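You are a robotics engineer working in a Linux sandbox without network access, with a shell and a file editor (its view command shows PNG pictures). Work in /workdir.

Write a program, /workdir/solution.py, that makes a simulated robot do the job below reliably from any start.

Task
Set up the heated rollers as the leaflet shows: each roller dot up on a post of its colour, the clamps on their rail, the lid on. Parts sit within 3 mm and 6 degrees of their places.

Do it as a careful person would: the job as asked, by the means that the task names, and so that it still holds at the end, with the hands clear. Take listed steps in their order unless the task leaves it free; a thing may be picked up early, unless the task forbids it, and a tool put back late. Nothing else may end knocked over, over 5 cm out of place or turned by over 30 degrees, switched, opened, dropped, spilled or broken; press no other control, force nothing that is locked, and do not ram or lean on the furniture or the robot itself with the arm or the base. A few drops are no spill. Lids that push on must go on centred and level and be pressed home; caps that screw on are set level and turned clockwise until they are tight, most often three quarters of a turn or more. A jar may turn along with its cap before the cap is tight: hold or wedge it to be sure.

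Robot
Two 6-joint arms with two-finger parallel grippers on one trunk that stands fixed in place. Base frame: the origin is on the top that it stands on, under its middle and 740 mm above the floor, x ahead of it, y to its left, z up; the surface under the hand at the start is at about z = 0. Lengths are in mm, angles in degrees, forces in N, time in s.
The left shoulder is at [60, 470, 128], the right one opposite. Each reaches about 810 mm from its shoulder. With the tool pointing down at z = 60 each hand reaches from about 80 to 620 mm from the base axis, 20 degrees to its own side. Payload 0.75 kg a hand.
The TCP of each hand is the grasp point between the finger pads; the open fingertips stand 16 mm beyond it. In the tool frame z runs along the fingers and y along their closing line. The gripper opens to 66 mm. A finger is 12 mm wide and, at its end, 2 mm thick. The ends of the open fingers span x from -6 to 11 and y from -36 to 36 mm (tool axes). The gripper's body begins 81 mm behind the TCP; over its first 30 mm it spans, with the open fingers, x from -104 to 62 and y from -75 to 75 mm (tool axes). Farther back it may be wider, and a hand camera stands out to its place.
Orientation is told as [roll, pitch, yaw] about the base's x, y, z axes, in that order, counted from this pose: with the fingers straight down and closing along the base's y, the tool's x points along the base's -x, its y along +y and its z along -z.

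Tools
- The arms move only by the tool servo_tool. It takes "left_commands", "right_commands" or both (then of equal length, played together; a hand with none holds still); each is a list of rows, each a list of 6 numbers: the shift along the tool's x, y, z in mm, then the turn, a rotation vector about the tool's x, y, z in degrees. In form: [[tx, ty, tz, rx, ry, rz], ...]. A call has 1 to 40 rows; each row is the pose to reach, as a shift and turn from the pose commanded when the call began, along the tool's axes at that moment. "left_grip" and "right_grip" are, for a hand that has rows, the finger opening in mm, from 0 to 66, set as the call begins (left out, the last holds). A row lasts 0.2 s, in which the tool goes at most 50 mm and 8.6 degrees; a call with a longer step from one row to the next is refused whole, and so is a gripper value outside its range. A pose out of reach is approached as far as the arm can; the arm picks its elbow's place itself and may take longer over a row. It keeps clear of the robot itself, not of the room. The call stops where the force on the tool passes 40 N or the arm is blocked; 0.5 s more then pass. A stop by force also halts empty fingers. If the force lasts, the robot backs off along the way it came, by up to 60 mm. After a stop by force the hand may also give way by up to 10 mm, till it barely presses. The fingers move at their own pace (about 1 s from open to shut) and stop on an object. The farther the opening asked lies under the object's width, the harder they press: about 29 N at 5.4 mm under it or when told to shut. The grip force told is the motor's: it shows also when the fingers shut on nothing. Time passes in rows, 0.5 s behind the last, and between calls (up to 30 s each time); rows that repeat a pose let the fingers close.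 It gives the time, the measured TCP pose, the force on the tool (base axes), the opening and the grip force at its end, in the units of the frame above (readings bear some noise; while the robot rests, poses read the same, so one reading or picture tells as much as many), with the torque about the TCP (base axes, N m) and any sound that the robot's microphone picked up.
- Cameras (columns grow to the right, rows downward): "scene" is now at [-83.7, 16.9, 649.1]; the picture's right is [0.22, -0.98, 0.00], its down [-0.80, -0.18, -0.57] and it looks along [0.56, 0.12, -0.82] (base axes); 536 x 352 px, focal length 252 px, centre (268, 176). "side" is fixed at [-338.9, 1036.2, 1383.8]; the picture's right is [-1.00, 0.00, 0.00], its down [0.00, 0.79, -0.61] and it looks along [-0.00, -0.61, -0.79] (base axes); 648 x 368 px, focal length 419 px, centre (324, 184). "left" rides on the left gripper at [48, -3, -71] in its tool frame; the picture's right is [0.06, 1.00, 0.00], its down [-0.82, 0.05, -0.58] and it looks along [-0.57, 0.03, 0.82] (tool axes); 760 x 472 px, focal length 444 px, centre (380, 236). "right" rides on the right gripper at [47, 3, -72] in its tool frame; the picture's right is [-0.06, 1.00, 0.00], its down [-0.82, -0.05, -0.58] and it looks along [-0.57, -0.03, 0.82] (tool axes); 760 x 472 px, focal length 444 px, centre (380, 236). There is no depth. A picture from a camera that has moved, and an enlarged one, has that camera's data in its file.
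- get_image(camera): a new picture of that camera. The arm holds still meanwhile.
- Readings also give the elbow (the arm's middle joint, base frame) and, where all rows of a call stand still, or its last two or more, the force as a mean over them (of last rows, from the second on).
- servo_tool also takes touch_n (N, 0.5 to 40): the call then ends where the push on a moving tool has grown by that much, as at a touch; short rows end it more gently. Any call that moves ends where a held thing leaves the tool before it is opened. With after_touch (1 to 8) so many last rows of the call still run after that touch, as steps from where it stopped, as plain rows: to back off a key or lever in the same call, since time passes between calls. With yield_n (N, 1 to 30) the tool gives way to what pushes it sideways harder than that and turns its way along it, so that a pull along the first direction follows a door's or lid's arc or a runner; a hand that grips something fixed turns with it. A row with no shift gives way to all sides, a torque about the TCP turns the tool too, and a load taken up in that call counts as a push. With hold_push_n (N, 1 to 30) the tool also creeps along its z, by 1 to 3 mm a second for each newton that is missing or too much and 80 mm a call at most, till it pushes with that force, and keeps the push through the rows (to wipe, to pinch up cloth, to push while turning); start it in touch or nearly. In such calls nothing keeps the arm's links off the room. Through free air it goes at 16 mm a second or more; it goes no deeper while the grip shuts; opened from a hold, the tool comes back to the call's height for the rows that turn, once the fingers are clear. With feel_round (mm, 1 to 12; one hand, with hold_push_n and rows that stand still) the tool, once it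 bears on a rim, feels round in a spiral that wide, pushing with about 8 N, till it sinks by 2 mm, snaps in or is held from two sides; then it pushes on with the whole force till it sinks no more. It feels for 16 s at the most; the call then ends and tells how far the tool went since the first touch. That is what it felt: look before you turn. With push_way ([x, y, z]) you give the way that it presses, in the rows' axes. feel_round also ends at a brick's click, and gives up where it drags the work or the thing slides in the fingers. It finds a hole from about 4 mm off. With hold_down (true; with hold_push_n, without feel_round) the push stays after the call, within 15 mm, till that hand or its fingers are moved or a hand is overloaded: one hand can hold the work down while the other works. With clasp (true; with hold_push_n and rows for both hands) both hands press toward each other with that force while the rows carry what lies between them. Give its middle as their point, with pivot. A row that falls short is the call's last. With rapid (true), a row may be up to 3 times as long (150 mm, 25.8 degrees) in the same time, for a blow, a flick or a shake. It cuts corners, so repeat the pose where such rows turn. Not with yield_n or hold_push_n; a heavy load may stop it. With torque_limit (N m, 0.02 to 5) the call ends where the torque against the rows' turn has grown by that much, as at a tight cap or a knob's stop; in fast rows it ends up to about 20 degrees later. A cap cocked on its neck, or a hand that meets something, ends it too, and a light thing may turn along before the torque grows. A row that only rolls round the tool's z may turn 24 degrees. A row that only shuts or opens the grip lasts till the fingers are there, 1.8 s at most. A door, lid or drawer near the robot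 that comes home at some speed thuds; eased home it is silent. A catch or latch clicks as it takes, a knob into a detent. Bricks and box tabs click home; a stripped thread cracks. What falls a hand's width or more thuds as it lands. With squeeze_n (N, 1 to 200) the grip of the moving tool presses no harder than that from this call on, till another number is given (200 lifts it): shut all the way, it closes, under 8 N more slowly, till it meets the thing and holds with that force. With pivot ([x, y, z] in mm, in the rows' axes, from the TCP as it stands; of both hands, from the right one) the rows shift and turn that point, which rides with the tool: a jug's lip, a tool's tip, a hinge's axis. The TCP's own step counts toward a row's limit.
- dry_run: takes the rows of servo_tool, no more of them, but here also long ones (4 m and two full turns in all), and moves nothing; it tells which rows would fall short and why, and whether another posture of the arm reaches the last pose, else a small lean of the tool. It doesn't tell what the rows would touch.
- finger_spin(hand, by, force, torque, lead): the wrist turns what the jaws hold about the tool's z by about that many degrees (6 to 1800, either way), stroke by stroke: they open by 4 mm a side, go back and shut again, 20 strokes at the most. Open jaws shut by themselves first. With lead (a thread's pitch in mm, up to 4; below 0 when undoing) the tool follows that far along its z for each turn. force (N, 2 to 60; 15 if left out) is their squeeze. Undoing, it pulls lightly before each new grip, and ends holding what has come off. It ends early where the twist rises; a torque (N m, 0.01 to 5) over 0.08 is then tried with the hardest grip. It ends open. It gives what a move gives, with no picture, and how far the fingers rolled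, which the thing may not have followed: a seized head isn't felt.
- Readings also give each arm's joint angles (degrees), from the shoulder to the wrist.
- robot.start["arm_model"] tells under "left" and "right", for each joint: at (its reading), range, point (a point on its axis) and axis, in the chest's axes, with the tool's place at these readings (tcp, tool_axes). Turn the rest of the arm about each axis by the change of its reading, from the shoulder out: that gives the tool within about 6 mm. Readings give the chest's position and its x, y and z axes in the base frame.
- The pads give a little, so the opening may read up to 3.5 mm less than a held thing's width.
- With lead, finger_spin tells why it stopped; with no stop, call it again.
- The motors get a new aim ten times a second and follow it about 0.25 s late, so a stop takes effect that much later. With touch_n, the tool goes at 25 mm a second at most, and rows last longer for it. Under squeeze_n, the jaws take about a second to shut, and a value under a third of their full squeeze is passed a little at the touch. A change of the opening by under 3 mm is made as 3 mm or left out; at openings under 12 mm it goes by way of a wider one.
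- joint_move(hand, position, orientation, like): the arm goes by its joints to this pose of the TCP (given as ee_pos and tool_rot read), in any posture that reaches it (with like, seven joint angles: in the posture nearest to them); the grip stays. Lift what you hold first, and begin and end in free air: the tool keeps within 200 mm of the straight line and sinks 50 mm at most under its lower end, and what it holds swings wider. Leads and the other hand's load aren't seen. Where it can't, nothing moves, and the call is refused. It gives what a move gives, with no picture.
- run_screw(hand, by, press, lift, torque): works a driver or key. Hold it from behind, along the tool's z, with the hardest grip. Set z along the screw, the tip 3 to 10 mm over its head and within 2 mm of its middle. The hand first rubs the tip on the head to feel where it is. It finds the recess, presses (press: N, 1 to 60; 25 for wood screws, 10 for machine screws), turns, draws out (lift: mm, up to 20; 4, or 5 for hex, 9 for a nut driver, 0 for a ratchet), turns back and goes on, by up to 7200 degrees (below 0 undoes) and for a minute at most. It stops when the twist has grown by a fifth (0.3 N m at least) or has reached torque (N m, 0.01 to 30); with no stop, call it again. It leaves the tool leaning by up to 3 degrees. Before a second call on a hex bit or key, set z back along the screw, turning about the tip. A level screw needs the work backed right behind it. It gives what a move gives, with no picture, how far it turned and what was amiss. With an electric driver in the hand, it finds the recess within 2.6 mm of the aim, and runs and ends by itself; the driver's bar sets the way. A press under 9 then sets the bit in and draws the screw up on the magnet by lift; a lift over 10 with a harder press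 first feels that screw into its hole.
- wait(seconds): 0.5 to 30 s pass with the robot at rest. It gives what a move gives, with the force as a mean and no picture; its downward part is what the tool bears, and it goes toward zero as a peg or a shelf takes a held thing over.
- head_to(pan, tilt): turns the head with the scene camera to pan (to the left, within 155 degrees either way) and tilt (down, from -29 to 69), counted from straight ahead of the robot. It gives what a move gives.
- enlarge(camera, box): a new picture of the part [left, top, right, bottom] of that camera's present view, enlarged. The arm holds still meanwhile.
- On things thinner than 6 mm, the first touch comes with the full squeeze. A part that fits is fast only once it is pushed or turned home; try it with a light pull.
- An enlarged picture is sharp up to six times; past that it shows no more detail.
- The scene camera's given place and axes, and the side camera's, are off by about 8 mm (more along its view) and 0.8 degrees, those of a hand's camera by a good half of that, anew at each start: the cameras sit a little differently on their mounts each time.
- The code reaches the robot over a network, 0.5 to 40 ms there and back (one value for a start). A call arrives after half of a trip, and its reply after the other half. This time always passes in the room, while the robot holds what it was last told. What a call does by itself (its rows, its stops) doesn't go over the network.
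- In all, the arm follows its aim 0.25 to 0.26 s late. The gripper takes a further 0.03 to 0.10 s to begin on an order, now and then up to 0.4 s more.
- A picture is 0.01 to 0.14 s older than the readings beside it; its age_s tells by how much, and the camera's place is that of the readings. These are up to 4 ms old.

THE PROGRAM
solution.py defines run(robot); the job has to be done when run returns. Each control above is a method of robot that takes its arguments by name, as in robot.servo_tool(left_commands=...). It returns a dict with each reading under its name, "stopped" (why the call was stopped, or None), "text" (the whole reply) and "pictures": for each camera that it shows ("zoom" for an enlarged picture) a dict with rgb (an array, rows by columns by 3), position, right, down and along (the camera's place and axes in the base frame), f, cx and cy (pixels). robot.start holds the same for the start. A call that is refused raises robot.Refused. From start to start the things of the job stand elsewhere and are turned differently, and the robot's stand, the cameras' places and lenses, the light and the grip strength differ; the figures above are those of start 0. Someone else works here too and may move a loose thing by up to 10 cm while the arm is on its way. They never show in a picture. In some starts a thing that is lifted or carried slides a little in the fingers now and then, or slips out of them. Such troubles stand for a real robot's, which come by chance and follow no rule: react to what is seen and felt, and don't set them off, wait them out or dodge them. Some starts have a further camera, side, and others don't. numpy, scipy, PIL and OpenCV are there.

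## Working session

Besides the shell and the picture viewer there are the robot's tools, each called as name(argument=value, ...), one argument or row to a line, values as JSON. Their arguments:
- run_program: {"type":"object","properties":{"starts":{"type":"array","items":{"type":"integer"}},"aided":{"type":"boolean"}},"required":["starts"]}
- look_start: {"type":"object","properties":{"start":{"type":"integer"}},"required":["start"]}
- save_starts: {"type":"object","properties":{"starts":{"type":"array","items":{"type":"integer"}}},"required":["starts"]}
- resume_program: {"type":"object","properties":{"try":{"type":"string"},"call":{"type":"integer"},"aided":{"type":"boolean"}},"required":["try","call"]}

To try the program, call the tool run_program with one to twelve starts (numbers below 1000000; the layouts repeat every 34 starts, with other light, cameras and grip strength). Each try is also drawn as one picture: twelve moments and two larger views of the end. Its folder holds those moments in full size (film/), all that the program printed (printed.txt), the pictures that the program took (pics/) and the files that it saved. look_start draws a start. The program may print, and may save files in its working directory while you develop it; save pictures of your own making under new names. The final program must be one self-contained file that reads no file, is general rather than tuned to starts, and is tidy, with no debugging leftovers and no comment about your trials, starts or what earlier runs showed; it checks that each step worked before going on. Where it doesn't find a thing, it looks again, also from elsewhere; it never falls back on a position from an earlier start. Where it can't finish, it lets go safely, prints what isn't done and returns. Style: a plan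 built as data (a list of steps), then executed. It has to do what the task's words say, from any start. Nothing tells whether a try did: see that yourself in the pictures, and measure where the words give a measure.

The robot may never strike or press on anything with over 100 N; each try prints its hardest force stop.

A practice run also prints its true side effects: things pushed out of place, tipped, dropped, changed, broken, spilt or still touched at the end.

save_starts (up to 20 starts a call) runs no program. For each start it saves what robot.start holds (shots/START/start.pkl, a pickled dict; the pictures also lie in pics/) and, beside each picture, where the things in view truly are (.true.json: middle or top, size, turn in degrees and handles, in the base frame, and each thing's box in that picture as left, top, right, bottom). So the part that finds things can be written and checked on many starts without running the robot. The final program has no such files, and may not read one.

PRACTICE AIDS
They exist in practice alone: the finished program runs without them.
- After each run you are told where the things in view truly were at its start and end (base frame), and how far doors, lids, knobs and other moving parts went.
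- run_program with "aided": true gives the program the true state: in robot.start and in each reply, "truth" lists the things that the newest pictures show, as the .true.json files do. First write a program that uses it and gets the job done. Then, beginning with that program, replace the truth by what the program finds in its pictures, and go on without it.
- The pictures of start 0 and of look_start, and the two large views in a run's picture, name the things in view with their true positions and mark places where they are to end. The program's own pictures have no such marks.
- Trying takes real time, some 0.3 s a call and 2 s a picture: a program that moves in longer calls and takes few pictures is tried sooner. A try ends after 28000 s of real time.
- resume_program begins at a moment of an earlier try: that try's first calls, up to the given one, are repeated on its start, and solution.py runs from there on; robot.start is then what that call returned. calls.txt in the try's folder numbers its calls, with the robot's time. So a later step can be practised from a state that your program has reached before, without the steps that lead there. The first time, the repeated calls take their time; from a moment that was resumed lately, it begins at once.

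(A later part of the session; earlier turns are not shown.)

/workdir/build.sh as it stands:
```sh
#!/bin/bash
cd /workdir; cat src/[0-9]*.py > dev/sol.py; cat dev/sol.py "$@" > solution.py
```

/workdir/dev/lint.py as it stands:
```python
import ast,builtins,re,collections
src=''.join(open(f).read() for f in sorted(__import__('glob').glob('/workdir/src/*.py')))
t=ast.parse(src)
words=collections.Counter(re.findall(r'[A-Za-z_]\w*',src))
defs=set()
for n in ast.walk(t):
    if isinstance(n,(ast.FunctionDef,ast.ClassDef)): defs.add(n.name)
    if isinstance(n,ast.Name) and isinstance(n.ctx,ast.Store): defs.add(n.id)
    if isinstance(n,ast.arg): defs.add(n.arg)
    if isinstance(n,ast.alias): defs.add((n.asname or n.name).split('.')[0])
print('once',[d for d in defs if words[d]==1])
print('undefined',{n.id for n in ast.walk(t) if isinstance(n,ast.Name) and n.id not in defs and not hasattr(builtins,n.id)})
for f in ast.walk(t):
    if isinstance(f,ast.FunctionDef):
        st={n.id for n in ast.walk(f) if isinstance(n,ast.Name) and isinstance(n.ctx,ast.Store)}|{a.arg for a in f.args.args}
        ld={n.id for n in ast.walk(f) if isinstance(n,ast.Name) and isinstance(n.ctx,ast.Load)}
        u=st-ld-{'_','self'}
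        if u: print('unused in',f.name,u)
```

```bash
cd /workdir/src; cat 50_plan.py
```

```text
# ---------------------------------------------------------------- grasps, routes and viewpoints

LIFT = 80.
CLEAR_Z = 135.  # above all that stands on the table or the heater
ELBOW_ROOM = 68.
RELAY_COST = 7.
GAP = 6.  # between an open finger and the thing

# The gripper behind its fingers as balls: x, y, z in the tool frame and the radius.
BODY = np.array([(x, y, -98, 22) for x in (-10, 10) for y in (-58, -20, 20, 58)]
                + [(54, 0, -80, 15), (-80, -8, -120, 31), (-80, 8, -120, 31), (-40, 0, -120, 31),
                   (0, 0, -150, 42), (0, 0, -200, 52)], float)

# Ways round obstacles, the cheapest first: cost, how far up and ahead, and the share of the way spent getting there.
DETOURS = sorted((up / 40 + abs(ahead) / 30 + wait, up, ahead, wait)
                 for up in (0, 25, 50, 90, 140) for ahead in (-120, -80, -40, 0, 40, 80) for wait in (0, 0.15))


@dataclass
class Grasp:
    """A way to hold a thing: the tool's pose in the thing's frame, the width between the pads, and a rating."""
    G: np.ndarray
    width: float
    cost: float = 0.
    gap: float = GAP

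    def least_opening(self):
        return max(self.width - 6, 1)

    def wide_opening(self):
        return self.width + 2 * self.gap


@dataclass
class Held:
    """A part in a hand, which took it with the tool at origin; tries counts the attempts to put it somewhere."""
    kind: str
    grasp: Grasp
    origin: np.ndarray
    tries: int = 0


def grasps(kind):
    def grasp(height, yaw, lean, width, cost=0., pad=10., frame=np.eye(4)):
        return Grasp(frame @ tool_pose(height * UP, yaw * DEG, lean * DEG) @ pose((-2.8, 0, -pad)), width,
                     cost + (lean / 35) ** 2, 2 * GAP if kind == 'lid' else GAP)

    if kind == 'lid':
        return [grasp(BAR_Z, 0, lean, 2 * BAR_HALF[1], pad=7.) for lean in range(-25, 56, 5)]
    if kind == 'clamp':
        return ([grasp(29 + 5 * abs(np.sin(lean * DEG)), 90, lean, 3., pad=16.5) for lean in range(-50, 51, 10)]
                + [grasp(20, 0, 0, 26., 4., frame=pose(MIDDLES[kind], ry(roll * DEG)) @ pose(-MIDDLES[kind]))
                   for roll in (-65, -50, 50, 65)])
    width = 2 * ROLLER_RADIUS[kind]
    return ([grasp(ROLLER_HEIGHT - depth, 0, lean, width, (depth - 13) / 10, frame=end)
             for end in (np.eye(4), END_OVER_END) for depth in (13, 26)
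             for lean in (-60, -45, -30, -15, 0, 10, 20, 30, 40, 50, 60, 70)]
            + [grasp(ROLLER_HEIGHT - 16, 0, lean, width, pad - 12, pad) for lean in (-60, -45) for pad in (15, 18, 21)])


def lift(kind, poses):
    """The shift by which a part at these poses is raised to be carried; the wide lid goes over all else."""
    return np.where(kind == 'lid', CLEAR_Z - poses[..., 2, 3:], LIFT) * UP


def alike_turns(kind):
    """The turns that leave a thing as it was."""
    return pose(R=rz(np.arange(0, 360, 15 if kind in ROLLER_RADIUS else 180) * DEG))


def hand_balls(opening):
    fingers = np.concatenate([finger_shape(opening, side) for side in (1, -1)])
    return np.r_[np.c_[fingers, np.zeros(len(fingers))], BODY]


def load_points(held):
    """Points all over a held thing, in the tool frame."""
    box = np.concatenate(SHAPES[held.kind])
    low, high = box.min(0), box.max(0)
    points = corners(*[np.linspace(a, b, int((b - a) / 22) + 2) for a, b in zip(low[:2], high[:2])], (0, high[2] / 2))
    return apply(inv(held.grasp.G), points)


def clearance(tools, balls, solids):
    """For each tool pose, the least distance from the balls that ride on the tool to the solids."""
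    points = apply(tools, balls[:, :3]).astype(np.float32)
    least = np.full(len(tools), 60.)
    reach = np.linalg.norm(balls[:, :3], axis=1).max() + 60
    for T, half, radius in solids:
        back = inv(T).astype(np.float32)
        near = np.flatnonzero((np.abs(apply(back, tools[:, :3, 3])) < np.add(half, reach)).all(1))
        core = np.float32([half[0] - radius, half[1] - radius, half[2]])
        out = np.abs(points[near] @ back[:3, :3].T + back[:3, 3]) - core
        side = np.hypot(np.maximum(out[..., 0], 0), np.maximum(out[..., 1], 0)) - radius
        side += np.minimum(np.maximum(out[..., 0], out[..., 1]), 0)
        gap = np.hypot(np.maximum(side, 0), np.maximum(out[..., 2], 0)) + np.minimum(np.maximum(side, out[..., 2]), 0)
        least[near] = np.minimum(least[near], (gap - balls[:, 3]).min(1, initial=60))
    return least


def overhang(arm, q):
    """How far the elbow swings out beyond what is safe beside the table, where a wall may stand."""
    waist, tilt = q[..., 0], q[..., 1]
    return arm.side * UPPER_ARM * np.sin(tilt) * np.sin(waist) + 25 * np.cos(waist) - ELBOW_ROOM


def strain(arm, tools):
    """How awkward these tool poses are for an arm; infinite where it can't take them."""
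    q = arm.joints(tools) / DEG
    waist, _, fold, roll, pitch, spin = np.moveaxis(q, -1, 0)
    margin = np.minimum(q - arm.limits[:, 0] / DEG, arm.limits[:, 1] / DEG - q).min(-1)
    possible = ((margin > 4) & (fold > 32) & (pitch > 14) & (np.abs(roll) < 120) & (np.abs(waist) < 125)
                & (overhang(arm, q * DEG) < 0))
    cost = ((np.maximum(55 - fold, 0) / 20) ** 2 + (np.maximum(14 - margin, 0) / 10) ** 2
            + (np.maximum(30 - pitch, 0) / 15) ** 2 + (roll / 70) ** 2 + (spin / 130) ** 2)
    return np.where(possible, cost, np.inf)


def crowding(cost, tools, balls, solids, wanted, least):
    """The cost of tool poses, raised where their clearance is under the wanted one, infinite under the least."""
    possible = np.isfinite(cost)
    room = clearance(tools[possible], balls, solids)
    cost = cost.copy()
    cost[possible] += np.where(room < least, np.inf, 5 * (np.maximum(wanted - room, 0) / (wanted - least)) ** 2)
    return cost


def resemble(tools, tool, within=25):
    return ((np.linalg.norm(tools[..., :3, 3] - tool[:3, 3], axis=-1) < within)
            & ((tools[..., :3, :3] * tool[:3, :3]).sum((-1, -2)) > 1 + 2 * np.cos(24 * DEG)))


class Planner:
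    """Chooses which hand takes which part how, by way of the table where no one grasp suits both ends."""

    def __init__(self, world):
        self.world, self.latest, self.failures = world, {}, []

    def blame(self):
        """Shun the poses last chosen to pick, to put and to look, as something has gone wrong."""
        self.failures += self.latest.values()
        self.latest = {}

    def distrust(self, tools, within):
        return sum(3 * resemble(tools, failed, within) for failed in self.failures)

    def holds(self, arm, kind, poses, grasp, solids, looks=()):
        """For things at these poses, the least cost of a grasp and the tool's pose for it."""
        tools = poses[:, None] @ alike_turns(kind) @ grasp.G
        roll = np.arcsin(np.abs(tools[..., 2, 1]).clip(0, 1)) / DEG
        body_z = (apply(tools, BODY[:, :3])[..., 2] - BODY[:, 3]).min(-1)
        steep = (tools[..., 2, 2] < -0.3) & (roll < 32) & (body_z > TRAY_RIM_Z)
        cost = np.full(tools.shape[:2], np.inf)
        if steep.any():
            raised = shifted(tools, lift(kind, poses)[:, None])
            cost[steep] = (strain(arm, tools[steep]) + strain(arm, raised[steep]) / 3
                           + (roll[steep] / 10) ** 2 + 4 * (1 + tools[steep][:, 2, 2]))
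            seated = poses[:, 2, 3, None] > DECK_Z - 1
            cost += seated * (np.maximum(angle_between(tools[..., :3, 2], -UP) - 25, 0) / 7) ** 2
            cost += self.distrust(tools, 25)
            if looks:
                cost += 3 * len(looks) * ~(resemble(tools, looks[-1][1]) & (arm is looks[-1][0]))
            balls = hand_balls(grasp.wide_opening())
            cost = crowding(cost, tools, balls, solids, 7., -1.5)
            near = np.linalg.norm(tools[..., :2, 3] - arm.chain.shoulder[:2], axis=-1) < 240
            cost[near] = crowding(cost[near], arm.chain.forward(arm.joints(tools[near])), balls, arm.keep_out, 5., 0.5)
        return cost.min(1), tools[np.arange(len(poses)), cost.argmin(1)]

    def stops(self, kind, solids):
        """Poses on bare spots of the table that are clear of everything, spread out."""
        spots = np.array(self.world.spots).reshape(-1, 3)
        spots = spots[clearance(pose(spots + 55 * UP), np.array([[0, 0, 0, 0], [0, 0, -5., 0]]), solids) > 44]
        chosen = []
        for spot in sorted(spots, key=lambda spot: abs(spot[1]) + abs(spot[0] - 200) / 3):
            if len(chosen) < 12 and all(np.linalg.norm(spot - other) > 45 for other in chosen):
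                chosen.append(spot)
        upright, other = rests(kind)[:2]
        turns = [pose(R=rz(yaw * DEG)) for yaw in range(0, 360, 30)]
        ways = [upright] + [T @ other for T in turns] if kind in ROLLER_RADIUS else [T @ upright for T in turns[:6]]
        return np.array([shifted(T, spot) for spot in chosen for T in ways]).reshape(-1, 4, 4)

    def routes(self, place, solids, relays):
        """Where a part may be put next, and the cost that remains from each of those poses to the place."""
        kind = place[0]
        goals = self.world.seat(place)[None]
        if not relays or kind == 'lid':
            return goals, np.zeros(1), self.table(kind, goals, solids)
        goals = np.r_[goals, self.stops(kind, solids)]
        table = self.table(kind, goals, solids)
        remaining = np.r_[0, np.full(len(goals) - 1, np.inf)]
        for _ in range(3):
            onward = (table + remaining).min(1, keepdims=True)
            remaining[1:] = (table + onward).min(0)[1:] + RELAY_COST + 3 * (goals[1:, 2, 2] < 0.9)
        return goals, remaining, table

    def ways(self, kind):
        return [(arm, grasp) for arm in self.world.arms for grasp in grasps(kind)]

    def table(self, kind, poses, solids):
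        """The cost of holding a part at each of these poses, with a row for each way to hold it."""
        return np.array([self.holds(arm, kind, poses, grasp, solids)[0] + grasp.cost / 2
                         for arm, grasp in self.ways(kind)])

    def choose_pick(self, place, things, looks=()):
        """The thing, arm, grasp and tool pose with which the way to the place begins.

        looks are the (arm, tool pose) for which the thing has been looked at; ways unlike the last cost more.
        """
        kind = place[0]
        ways = self.ways(kind)
        starts, tools = np.zeros((len(things), len(ways))), {}
        for i, thing in enumerate(things):
            solids = self.world.solids(thing)
            for k, (arm, grasp) in enumerate(ways):
                (cost,), (tools[i, k],) = self.holds(arm, kind, self.world.where(thing)[None], grasp, solids, looks)
                starts[i, k] = cost + grasp.cost / 2
        for relays in (False, True):
            _, remaining, table = self.routes(place, self.world.solids(things[0] if len(things) == 1 else None), relays)
            total = starts + (table + remaining).min(1)
            if total.min() < RELAY_COST + 3:
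                break
        if not np.isfinite(total.min()):
            raise Trouble(f'no way is free from a {kind} part to its place')
        i, k = np.unravel_index(total.argmin(), total.shape)
        self.latest['pick'] = tools[i, k]
        return things[i], *ways[k], tools[i, k]

    def choose_put(self, arm, place):
        """Whether the held part goes to its place next, and the tool's pose where it does go."""
        solids = self.world.solids()
        for relays in (False, True):
            goals, remaining, _ = self.routes(place, solids, relays)
            cost, tools = self.holds(arm, place[0], goals, arm.held.grasp, solids)
            total = cost + remaining
            if total.min() < RELAY_COST + 2:
                break
        if not np.isfinite(total.min()):
            raise Trouble(f'no way is free for the {place[0]} part in the hand')
        self.latest['put'] = tools[total.argmin()]
        return total.argmin() == 0, self.latest['put']

    def balls(self, arm, opening=None):
        balls = hand_balls(arm.opening if opening is None else opening)
        return np.r_[balls, np.pad(load_points(arm.held), ((0, 0), (0, 1)))] if arm.held else balls

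    def sight(self, arm, tools, points, opening=None):
        """For each tool pose, how many of the points its camera would show."""
        fingers = [finger_shape(arm.opening if opening is None else opening, side) for side in (1, -1)]
        hidden = arm.lens.silhouette(fingers, np.eye(4), 18)
        if arm.held:
            hidden |= arm.lens.silhouette(SHAPES[arm.held.kind], inv(arm.held.grasp.G), 12)
        pixels = arm.lens.project(apply(inv(tools), points))
        column, row = np.moveaxis(np.clip(pixels, 0, arm.lens.size - 1).astype(int), -1, 0)
        return (arm.lens.shows(pixels, 42) & (hidden[row, column] == 0)).sum(-1)

    def viewpoint(self, arm, tool, points, needed, opening=None):
        """A pose near a working pose that shows so many of the points."""
        offsets = corners((-70, -35, 0, 25, 50, 80, 115), (-35, 0, 35), (50, 65, 80, 100, 125, 150))
        toward_camera = unit(np.cross(tool[:3, 1], -UP))
        tools = shifted(tool, offsets @ np.array([toward_camera, np.cross(UP, toward_camera), UP]))
        cost = (strain(arm, tools) + np.linalg.norm(offsets * (1.2, 2, 1), axis=1) / 40
                + 12 * (1 - np.minimum(self.sight(arm, tools, points, opening) / needed, 1)) ** 1.5)
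        balls, solids = self.balls(arm, opening), self.world.solids()
        cost = crowding(cost, tools, balls, solids, 22., 8.)
        if not np.isfinite(cost.min()):
            raise Trouble('there is no room to look at the work')
        return tools[cost.argmin()]

    def vantage(self, arm, point, distances, rating):
        """A pose from which the camera looks at a point; rating adds its own cost to each candidate."""
        yaw, lean, distance = corners(np.arange(0, 360, 15) * DEG, np.arange(-30, 61, 10) * DEG, distances).T
        tools = tool_pose(np.zeros((len(yaw), 3)), yaw, lean)
        ahead = arm.mount[:3, 3] + distance[:, None] * [-np.sin(18 * DEG), 0, np.cos(18 * DEG)]
        tools = shifted(tools, point - (tools[:, :3, :3] @ ahead[..., None])[..., 0])
        cost = strain(arm, tools) + rating(tools) + self.distrust(tools, 100)
        cost = crowding(cost, tools, self.balls(arm), self.world.solids(), 55., 35.)
        if not np.isfinite(cost.min()):
            raise Trouble('there is no room to look from')
        self.latest['look'] = tools[cost.argmin()]
        return self.latest['look']

    def path(self, arm, goal):
        """A joint path to a tool pose, bent as far as needed to keep clear; the lid stays level."""
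        part = np.linspace(0, 1, 41)[:, None]
        swell = np.minimum(np.minimum(part, 1 - part) / 0.2, 1)
        balls, solids = self.balls(arm), self.world.solids()
        with_lid = arm.held and arm.held.kind == 'lid'
        start, end = arm.q, arm.joints(goal)
        best, best_cost = None, 25. if with_lid else np.inf
        for cost, up, ahead, wait in DETOURS:
            if cost > best_cost:
                break
            path = start + np.clip((part - wait) / (1 - 2 * wait), 0, 1) * (end - start)
            tools = shifted(arm.tool(path), swell * (ahead, 0, up))
            if with_lid:
                R = arm.held.grasp.G[:3, :3]
                tools[:, :3, :3] = rz(heading(tools[:, :3, :3] @ R[0])) @ R
                tools[:, 2, 3] = goal[2, 3] + up * swell[:, 0]
                path[1:] = arm.joints(tools[1:])
            else:
                path[:, :3] = arm.joints(tools)[:, :3]
            tools = arm.tool(path)
            room = clearance(tools, balls, solids)
            from_ends = np.linalg.norm(tools[:, None, :3, 3] - tools[[0, -1], :3, 3], axis=-1)
            wanted = np.minimum((room[[0, -1]] - 2 + from_ends / 6).min(1), 28)
            past_limits = np.maximum(arm.limits[:, 0] - path, path - arm.limits[:, 1]).max() / DEG + 2
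            cost += sum(max(excess, 0) for excess in ((wanted - room).max(), 3 * (overhang(arm, path).max() - 4),
                                                      20 * past_limits, 20 * (24 - path[:, 2].min() / DEG)))
            if cost < best_cost:
                best, best_cost = path, cost
        if best is None:
            raise Trouble('no way is free for the lid')
        return best
```

```bash
cd /workdir/src; cat 60_job.py
```

```text
# ---------------------------------------------------------------- the job

# How far over its place a part first meets what takes it.
ENTRY = {'clamp': RAIL_Z - DECK_Z, **{kind: POST_Z - DECK_Z for kind in ROLLER_RADIUS}}

# Points of each kind of thing that a view has to show for a good measure.
OUTPOSTS = {'clamp': corners((-15, 15), (-13, 13), (0, 30)),
            'lid': corners((-143, 143), (-73, 73), (LID_HEIGHT,)),
            **{kind: corners((-r, r), (-r, r), (0, ROLLER_HEIGHT)) for kind, r in ROLLER_RADIUS.items()}}

# How a part may have moved between the pads: a swing in degrees and a slide downward.
SLIPS = [(swing, slide) for slide in (0, 8) for swing in (0, 12, -12, 25, -25, 38, -38)] + [(0, 16)]

# The lid's way into its seat: one corner dips beside the deck, the end wall and then the long wall slide up
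# against the deck, and the far walls come down.  Rows are x, y, z in the seat's frame, then roll and pitch.
LID_WAY = np.array([(5, 5, 22, -2.3, 1.1), (5, 5, 6.5, -2.3, 1.1), (-4, 5, 6, -2.3, 1.1), (-2, 5, 2.5, -2.6, 0),
                    (-1, -4, 2.5, -2.6, 0), (0, -2, -2.5, 0, 0)])

TRIES = 7


class Job:
    def __init__(self, robot):
        self.world = World(robot)
        self.planner = Planner(self.world)

    def travel(self, arm, goal):
        """Take a hand to a pose through free air, with the other hand out of the way."""
        for other in self.world.arms:
            if other is not arm:
                self.park(other)
        arm.follow(self.planner.path(arm, goal), 0.7 if arm.held else 1.)

    def park(self, arm):
        goal = tool_pose((320, arm.side * 460, 280), 0)
        if np.linalg.norm(arm.miss(goal)) > 45:
            arm.follow(self.planner.path(arm, goal), 0.7 if arm.held else 1.)

    def hover(self, arm, tool, height):
        """Bring a hand that is nearby down from above to that height over a pose."""
        path = self.planner.path(arm, shifted(tool, np.clip(arm.miss(tool)[2], max(height, 50), LIFT) * UP))
        arm.glide(*arm.tool(path[4::4]), shifted(tool, height * UP))

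    def survey(self):
        for arm in self.world.arms:
            self.park(arm)
        self.world.survey()

    def calibrate(self, arm):
        """Learn an arm's errors from unlike views of the heater and, if they are on its side, the loose rollers.

        The first views are steep, as the posts are easily mixed up in a flat one.
        """
        world = self.world

        def look_at(points):
            def rating(tools):
                likeness = sum(np.exp(-(np.linalg.norm(turn_of(inv(view) @ tools), axis=1) / DEG / 35) ** 2)
                               for view in arm.views + tried)
                slant = angle_between(apply(tools, arm.mount[:3, 3]) - points.mean(0), UP)
                return (3 * likeness + (np.maximum(slant - 30, 0) / 10 / (1 + len(arm.views))) ** 2
                        - 0.5 * np.minimum(self.planner.sight(arm, tools, points), 11))

            tried.append(self.planner.vantage(arm, points.mean(0), (200, 240, 280), rating))
            self.travel(arm, tried[-1])
            world.look(arm)

        tried = []
        while not arm.calibrated():
            if len(tried) > len(arm.views) + 2:
                arm.forget()
                world.belief.loosen('heater', (4, 4, 2))
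                raise Trouble(f'the {arm.name} camera does not make out the heater')
            look_at(world.points(True))
        loose = world.points(False)
        if tried and len(loose) >= 4 and arm.side * loose[:, 1].mean() > 0:
            look_at(loose)

    def look_from(self, point, distances, rating):
        """Look at a point with the nearer hand's camera, from the pose that rates best."""
        arm = min(self.world.arms, key=lambda arm: np.linalg.norm(point - arm.chain.shoulder))
        self.calibrate(arm)
        self.travel(arm, self.planner.vantage(arm, point, distances, partial(rating, arm)))
        return self.world.look(arm)

    def search(self, kind):
        """Look for a part that the survey doesn't show: to the sides, then down on the heater and round it."""
        world = self.world

        def from_above(arm, tools):
            return angle_between(tools[:, :3, :3] @ arm.mount[:3, 2], -UP) / 8

        for side in (-1, 1):
            view, _ = world.scene(corners((0, 540), (side * 150, side * 650), (0,)), side * 45)
            world.take_stock(view, find_dots(view))
            if world.loose(kind):
                return
        for x, y in ((0, 0), (0, 110), (0, -110), (170, 0), (-170, 0)):
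            view, _, marks = self.look_from(apply(world.heater(), (x, y, 40)), (240, 280, 320), from_above)
            world.take_stock(view, marks)
            if world.missing(kind) <= 0:
                return
        raise Trouble(f'no loose {kind} part is to be seen')

    def inspect(self, thing):
        """Look at an end of a roller that doesn't stand dot up, to tell which end has the dot."""
        world = self.world
        middle, axis = apply(thing.T, MIDDLES[thing.kind]), thing.T[:3, 2]

        def rating(arm, tools):
            slant = angle_between(axis, apply(tools, arm.mount[:3, 3]) - middle)
            return (np.maximum(np.minimum(slant, 180 - slant) - 40, 0) / 8) ** 2

        view, _, _ = self.look_from(middle, (160, 200), rating)
        world.refine(thing, view)
        if thing.T[:3, 2] @ (view.camera[:3, 3] - middle) < 0:
            thing.T = thing.T @ END_OVER_END
        dot = view.project(apply(thing.T, ROLLER_HEIGHT * UP))
        if not any(np.linalg.norm(mark.pixel - dot) < 5 * view.scale(middle) for mark in find_dots(view)):
            thing.T = thing.T @ END_OVER_END
        thing.sure = True

    def show(self, arm, thing, tool, opening):
        """Go to where the hand's camera shows a thing whole, as near to a working pose as may be."""
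        dotted = thing in self.world.belief
        points = apply(self.world.where(thing), circle(6, ROLLER_HEIGHT, 4) if dotted else OUTPOSTS[thing.kind])

        def hidden(tools):
            return 1 - self.planner.sight(arm, tools, points, opening) / len(points)

        def rating(tools):
            return 30 * hidden(tools) + np.linalg.norm(turn_of(inv(tool) @ tools), axis=1) / DEG / 25

        goal = self.planner.viewpoint(arm, tool, points, len(points), opening)
        if hidden(goal[None])[0] > 0.2:
            distances = (290, 330, 370) if thing.kind == 'lid' else (170, 210)
            goal = self.planner.vantage(arm, points.mean(0), distances, rating)
        self.travel(arm, goal)
        arm.open(opening)

    def approach(self, arm, thing, grasp, tool):
        """Go to where the hand's camera shows a loose thing, and measure it there."""
        world = self.world
        self.calibrate(arm)
        self.show(arm, thing, tool, grasp.wide_opening())
        dotted = thing in world.belief
        if dotted:
            world.belief.loosen(thing, (3, 3, 0))
        view, found, marks = world.look(arm)
        if not dotted:
            thing.place = next((bay for bay in BAYS if thing.kind == 'clamp' and not world.filled(bay)
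                                and np.linalg.norm((world.seat(bay) - thing.T)[:3, 3]) < 20
                                and world.sits_in(bay, view)), None)
            if not thing.place:
                world.refine(thing, view)
        elif thing not in found:
            world.remove(thing)
        world.add_standing(view, marks)
        if thing not in world.things and world.missing(thing.kind) > 0:
            raise Trouble(f'a {thing.kind} roller is not where it was')

    def pick(self, place):
        """Choose a part for that place, and look at it until the view suits the grasp; then take it."""
        world, kind = self.world, place[0]
        thing, looks = None, []
        for _ in range(6):
            if world.filled(place):
                return
            things = world.loose(kind)
            if thing in things:
                things = [thing]
            else:
                things, looks = [thing for thing in things if thing.sure] or things[:1], []
            if not things:
                self.search(kind)
            elif not things[0].sure:
                thing = things[0]
                self.inspect(thing)
            else:
                thing, arm, grasp, tool = self.planner.choose_pick(place, things, looks)
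                if looks and looks[-1][0] is arm and resemble(tool, looks[-1][1]):
                    return self.take(arm, thing, grasp, tool)
                self.approach(arm, thing, grasp, tool)
                looks.append((arm, tool))
        raise Trouble(f'the views of a {kind} part disagree')

    def take(self, arm, thing, grasp, tool):
        world, kind = self.world, thing.kind
        arm.open(grasp.wide_opening())
        height = 28 if kind in ROLLER_RADIUS else 18
        self.hover(arm, tool, height)
        arm.settle(shifted(tool, height * UP), 2, 8)
        if cover(world.view(arm), kind, world.where(thing), world.shapes(thing)) < LEAST_COVER:
            raise Trouble(f'a {kind} part has gone from before the fingers')
        arm.glide(tool, pace=0.3, bold=0.75, free=False)
        arm.settle(tool, 2, 1.5 if kind == 'clamp' else 2.5, tries=2)
        if np.abs(arm.miss(tool)).max() > 6:
            raise Trouble(f'the fingers do not get down round a {kind} part')
        arm.grip(0)
        if not grasp.least_opening() < arm.opening < grasp.width + 3:
            raise Trouble(f'the fingers have not shut on a {kind} part')
        off = inv(tool) @ arm.tool()
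        G = grasp.G @ pose(off[:3, 3] * (1, 0, 1), ry(turn_of(off)[1]))
        arm.held = Held(kind, replace(grasp, G=G), arm.tool())
        world.remove(thing)
        arm.glide(shifted(arm.tool(), lift(kind, arm.tool() @ inv(G))))

    def measure_held(self, arm):
        """Measure how the part sits in the fingers; tell how many of the heater's landmarks showed beside it."""
        world, kind, grasp = self.world, arm.held.kind, arm.held.grasp
        view, found, _ = world.look(arm)
        tool = view.camera @ inv(arm.camera(world.belief[arm.name])) @ arm.tool()
        world.hide_behind(view, kind, tool @ inv(grasp.G))
        across = unit(tool[:3, 1] * (1, 1, 0))
        frame = pose(apply(tool, 10 * UP), np.c_[np.cross(across, UP), across, UP])
        local = inv(frame) @ tool @ inv(grasp.G)
        fits = [fit_shape(view, kind, frame @ pose(-slide * UP, ry(swing * DEG)) @ local, frame,
                          (4, 1.5, 5, 1, 6, 1), (20, 10, 5, 3)) for swing, slide in SLIPS]
        T, agree = max(fits, key=lambda fit: fit[1] * (1.2 if fit is fits[0] else 1))
        if agree < 30 or cover(view, kind, T) < LEAST_COVER:
            raise Trouble(f'the {kind} part is not seen in the hand')
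        grasp.G = inv(T) @ tool
        return len(set(found) & set(world.landmarks(True)))

    def put(self, arm, place):
        """Put the held part in its place, or on the table on its way there."""
        world, kind = self.world, arm.held.kind
        home, tool = self.planner.choose_put(arm, place)
        goal = tool @ inv(arm.held.grasp.G)
        local = inv(world.heater()) @ goal
        self.travel(arm, self.planner.viewpoint(arm, tool, world.points(True), 5 if home else np.inf))
        if not self.measure_held(arm) and home and arm.held.tries == 1:
            raise Trouble('the heater does not show where it was')
        if home:
            goal = self.insert(arm, local)
        else:
            self.set_down(arm, goal)
        self.let_go(arm)
        thing = world.add(kind, goal, place if home else None)
        arm.glide(shifted(arm.tool(), 50 * UP))
        if home:
            self.show(arm, thing, tool, arm.opening)
            self.confirm(arm, thing)

    def measure_lid(self, arm):
        """See with the scene camera where along its bar the lid hangs in the fingers."""
        grasp = arm.held.grasp
        T = arm.tool() @ inv(grasp.G)
        view = self.world.scene(apply(T, OUTPOSTS['lid']))[0].crop(apply(T, MIDDLES['lid']), 230, 320)
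        view.black_out(True)
        bar = T @ pose(BAR_Z * UP)
        seen, agree = fit_shape(view, 'lid', T, bar, (15, 2, 2, 0.1, 3, 0.5), (24, 12, 6, 3))
        slide = apply(inv(T) @ seen, BAR_Z * UP)[0]
        if agree < 30 or abs(slide) > 15:
            raise Trouble('the lid does not hang as it should')
        if abs(slide) > 4:
            grasp.G = pose((-slide, 0, 0)) @ grasp.G

    def put_lid(self, arm, place):
        """Put the lid on; if a gap shows under it, take it up again."""
        world, held = self.world, arm.held
        self.measure_lid(arm)
        _, tool = self.planner.choose_put(arm, place)
        self.travel(arm, shifted(tool, lift('lid', world.seat(place))))
        self.work_lid_home(arm, world.seat(place), tool)
        self.let_go(arm)
        thing, tool = world.add('lid', world.seat(place), place), arm.tool()
        arm.glide(shifted(tool, 50 * UP))
        if any(self.lid_gapes(arm, axis) for axis in (0, 1)):
            thing.place = None
            self.take(arm, thing, held.grasp, tool)
            arm.held.origin = held.origin
            raise Trouble('the lid does not sit on the heater')

    def work_lid_home(self, arm, seat, tool):
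        """Lower the lid over the rollers and feel it into its seat, by one end or else by the other."""
        for end in (1, -1):
            way = [seat @ nudge(np.eye(4), np.r_[row * (end, 1, 1, 1, end), 0]) @ inv(seat) @ tool for row in LID_WAY]
            for height in (55, 30, 0) if end == 1 else (0,):
                arm.glide(shifted(way[0], height * UP))
                if arm.miss(way[0])[2] > height + 9:
                    raise Trouble('the lid does not go over the rollers')
            arm.settle(way[0], 1.5, 4)
            arm.glide(*way[1:], pace=0.1, bold=0.75, free=False)
            if arm.miss(tool)[2] > 2:
                arm.lower(arm.miss(tool)[2] + 1)
            arm.relax()
            if arm.miss(tool)[2] < 3.5:
                return
        if arm.miss(tool)[2] > 10:
            raise Trouble('the lid does not go down into its seat')

    def lid_gapes(self, arm, axis):
        """Look at the heater's near end or side: where the lid isn't down, the deck shows under its rim."""
        heater = self.world.heater()
        outward = np.sign(apply(inv(heater), arm.chain.shoulder)[axis]) * np.eye(3)[axis]
        along = np.linspace(-0.9, 0.9, 30)[:, None] * np.eye(3)[1 - axis] * HEATER_HALF[1 - axis]
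        joint = apply(heater, outward * (HEATER_HALF[axis] - 2) + along + LEDGE_Z * UP)

        def rating(tools):
            slant = angle_between(apply(tools, arm.mount[:3, 3]) - joint.mean(0), heater[:3, :3] @ outward + 0.8 * UP)
            return (slant / 12) ** 2 - self.planner.sight(arm, tools, joint) / 3

        self.travel(arm, self.planner.vantage(arm, joint.mean(0), (170, 210, 250), rating))
        return gapes(self.world.view(arm), joint)

    def put_back(self, arm):
        """Set the held part down where it was taken."""
        goal = arm.held.origin @ inv(arm.held.grasp.G)
        self.travel(arm, shifted(arm.held.origin, lift(arm.held.kind, goal)))
        self.hover(arm, arm.held.origin, 16)
        self.touch_down(arm, goal)
        self.let_go(arm)
        arm.glide(shifted(arm.tool(), LIFT * UP))

    def let_go(self, arm):
        grasp, arm.held = arm.held.grasp, None
        arm.grip(grasp.wide_opening())

    def touch_down(self, arm, goal):
        """Lower the held part to a pose, as far as it goes; tell how much is left."""
        for _ in range(2):
            arm.lower(arm.load_height(goal) + 0.5)
            if arm.load_height(goal) < 2.5:
                break
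        return arm.load_height(goal)

    def set_down(self, arm, goal):
        self.hover(arm, goal @ arm.held.grasp.G, 16)
        if self.touch_down(arm, goal) > 6:
            raise Trouble(f'the {arm.held.kind} part does not go down')

    def insert(self, arm, local):
        """Lower the held part into its place, given in the heater's frame, and give that place in the base frame."""
        world, grasp, entry = self.world, arm.held.grasp, ENTRY[arm.held.kind]
        for _ in range(4):
            self.hover(arm, world.heater() @ local @ grasp.G, entry + 13)
            self.measure_held(arm)
            goal = world.heater() @ local
            tool = goal @ grasp.G
            if angle_between(tool[:3, 2], arm.tool()[:3, 2]) > 12:
                raise Trouble(f'the {arm.held.kind} part has turned in the fingers')
            over, foot = shifted(tool, (entry + 10) * UP), inv(grasp.G)[:3, 3]
            arm.settle(over, 0.9, 5, foot, 4)
            if np.linalg.norm(arm.miss(over, foot)[:2]) > 3.5:
                continue
            arm.glide(shifted(tool, (entry - 12) * UP), pace=0.3, bold=0.75, free=False)
            if arm.load_height(goal) > entry - 6 or self.touch_down(arm, goal) > 3.5:
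                arm.feel()
            if arm.load_height(goal) < 5:
                return goal
            arm.glide(shifted(arm.tool(), (entry + 40 - arm.load_height(goal)) * UP))
        raise Trouble(f'the {arm.held.kind} part does not go in')

    def confirm(self, arm, thing):
        """See that a part which has been let go sits in its place; if not, it counts as loose again."""
        world = self.world
        view, found, _ = world.look(arm)
        if thing.kind not in ROLLER_RADIUS:
            if not world.sits_in(thing.place, view):
                thing.place = None
        elif thing not in found or np.linalg.norm((world.where(thing) - world.seat(thing.place))[:3, 3]) > 3:
            world.remove(thing)
            raise Trouble(f'a {thing.kind} roller does not sit on its post')

    def back_off(self, patience):
        """Lift the hands clear; put back the lid, or any part that has had that many tries."""
        for arm in self.world.arms:
            if arm.shut and not arm.held:
                arm.grip(arm.opening + 2 * GAP)
            lowest = apply(arm.tool(), self.planner.balls(arm)[:, :3])[:, 2].min()
            if lowest < CLEAR_Z - 10:
                arm.glide(shifted(arm.tool(), min(CLEAR_Z - lowest, 100) * UP), free=False)
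            if arm.held and (arm.held.tries >= patience or arm.held.kind == 'lid'):
                self.put_back(arm)

    def attempt(self, action):
        """Do something, backing off, looking anew and trying again after any trouble; tell whether it worked."""
        for again in range(TRIES):
            try:
                if again:
                    self.back_off(2)
                    self.survey()
                action()
                return True
            except (Trouble, ValueError, cv2.error) as trouble:
                print(f'Trouble: {trouble}')
                self.planner.blame()
        return False

    def fill(self, place):
        """Bring a part to a place, setting it down on the way as often as that takes."""
        for _ in range(8):
            if self.world.filled(place):
                return
            holder = next((arm for arm in self.world.arms if arm.held), None)
            if holder:
                holder.held.tries += 1
                (self.put_lid if place[0] == 'lid' else self.put)(holder, place)
            else:
                self.pick(place)
        raise Trouble(f'a {place[0]} part gets no nearer to its place')

    def withdraw(self):
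        """Leave the hands empty and clear of the work."""
        for _ in range(TRIES):
            try:
                self.back_off(0)
                for arm in self.world.arms:
                    self.park(arm)
                return
            except Trouble as trouble:
                print(f'Trouble: {trouble}')


PLAN = ([('survey',)] + [('fill', post) for post in POSTS]
        + [('survey',)] + [('fill', bay) for bay in BAYS]
        + [('survey',), ('fill', PLACES[-1])])


def run(robot):
    job = Job(robot)
    for name, *arguments in PLAN:
        if not job.attempt(partial(getattr(job, name), *arguments)):
            break
    job.withdraw()
    undone = [place[0] for place in PLACES if not job.world.filled(place)]
    print(f'Not in place: {", ".join(undone)}.' if undone else 'The rollers, the clamps and the lid are in place.')
```

```bash
cd /workdir; cp -r src dev/bak/src_034; ./build.sh; python dev/lint.py; python -m py_compile solution.py && wc solution.py; grep -n -i -E "truth|debug|trace|open\(|pickle|imwrite|start [0-9]|\.save" solution.py; tail -15 solution.py; ls runs/034_start110 runs/034_start110/pics | head -30; tail -8 runs/034_start110/calls.txt | cut -c1-200
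```

```text
once ['__contains__', '__getitem__']
undefined {'trouble', 'refusal'}
 1915 11679 93326 solution.py
858:    def open(self, opening):
1626:        arm.open(opening)
1676:        arm.open(grasp.wide_opening())


PLAN = ([('survey',)] + [('fill', post) for post in POSTS]
        + [('survey',)] + [('fill', bay) for bay in BAYS]
        + [('survey',), ('fill', PLACES[-1])])


def run(robot):
    job = Job(robot)
    for name, *arguments in PLAN:
        if not job.attempt(partial(getattr(job, name), *arguments)):
            break
    job.withdraw()
    undone = [place[0] for place in PLACES if not job.world.filled(place)]
    print(f'Not in place: {", ".join(undone)}.' if undone else 'The rollers, the clamps and the lid are in place.')
runs/034_start110:
calls.txt
film
film.png
log.pkl
pics
printed.txt
solution.py
trace.txt

runs/034_start110/pics:
000_left.json
000_left.png
000_right.json
000_right.png
000_scene.json
000_scene.png
000_side.json
000_side.png
004_scene.json
004_scene.png
005_zoom.json
005_zoom.png
006_zoom.json
006_zoom.png
007_zoom.json
007_zoom.png
008_zoom.json
008_zoom.png
009_zoom.json
473 760.2 s servo_tool
474 761.3 s servo_tool
475 762.8 s servo_tool
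476 765.0 s servo_tool
477 765.0 s get_image
478 768.5 s servo_tool
479 768.5 s get_image
480 771.7 s servo_tool
```

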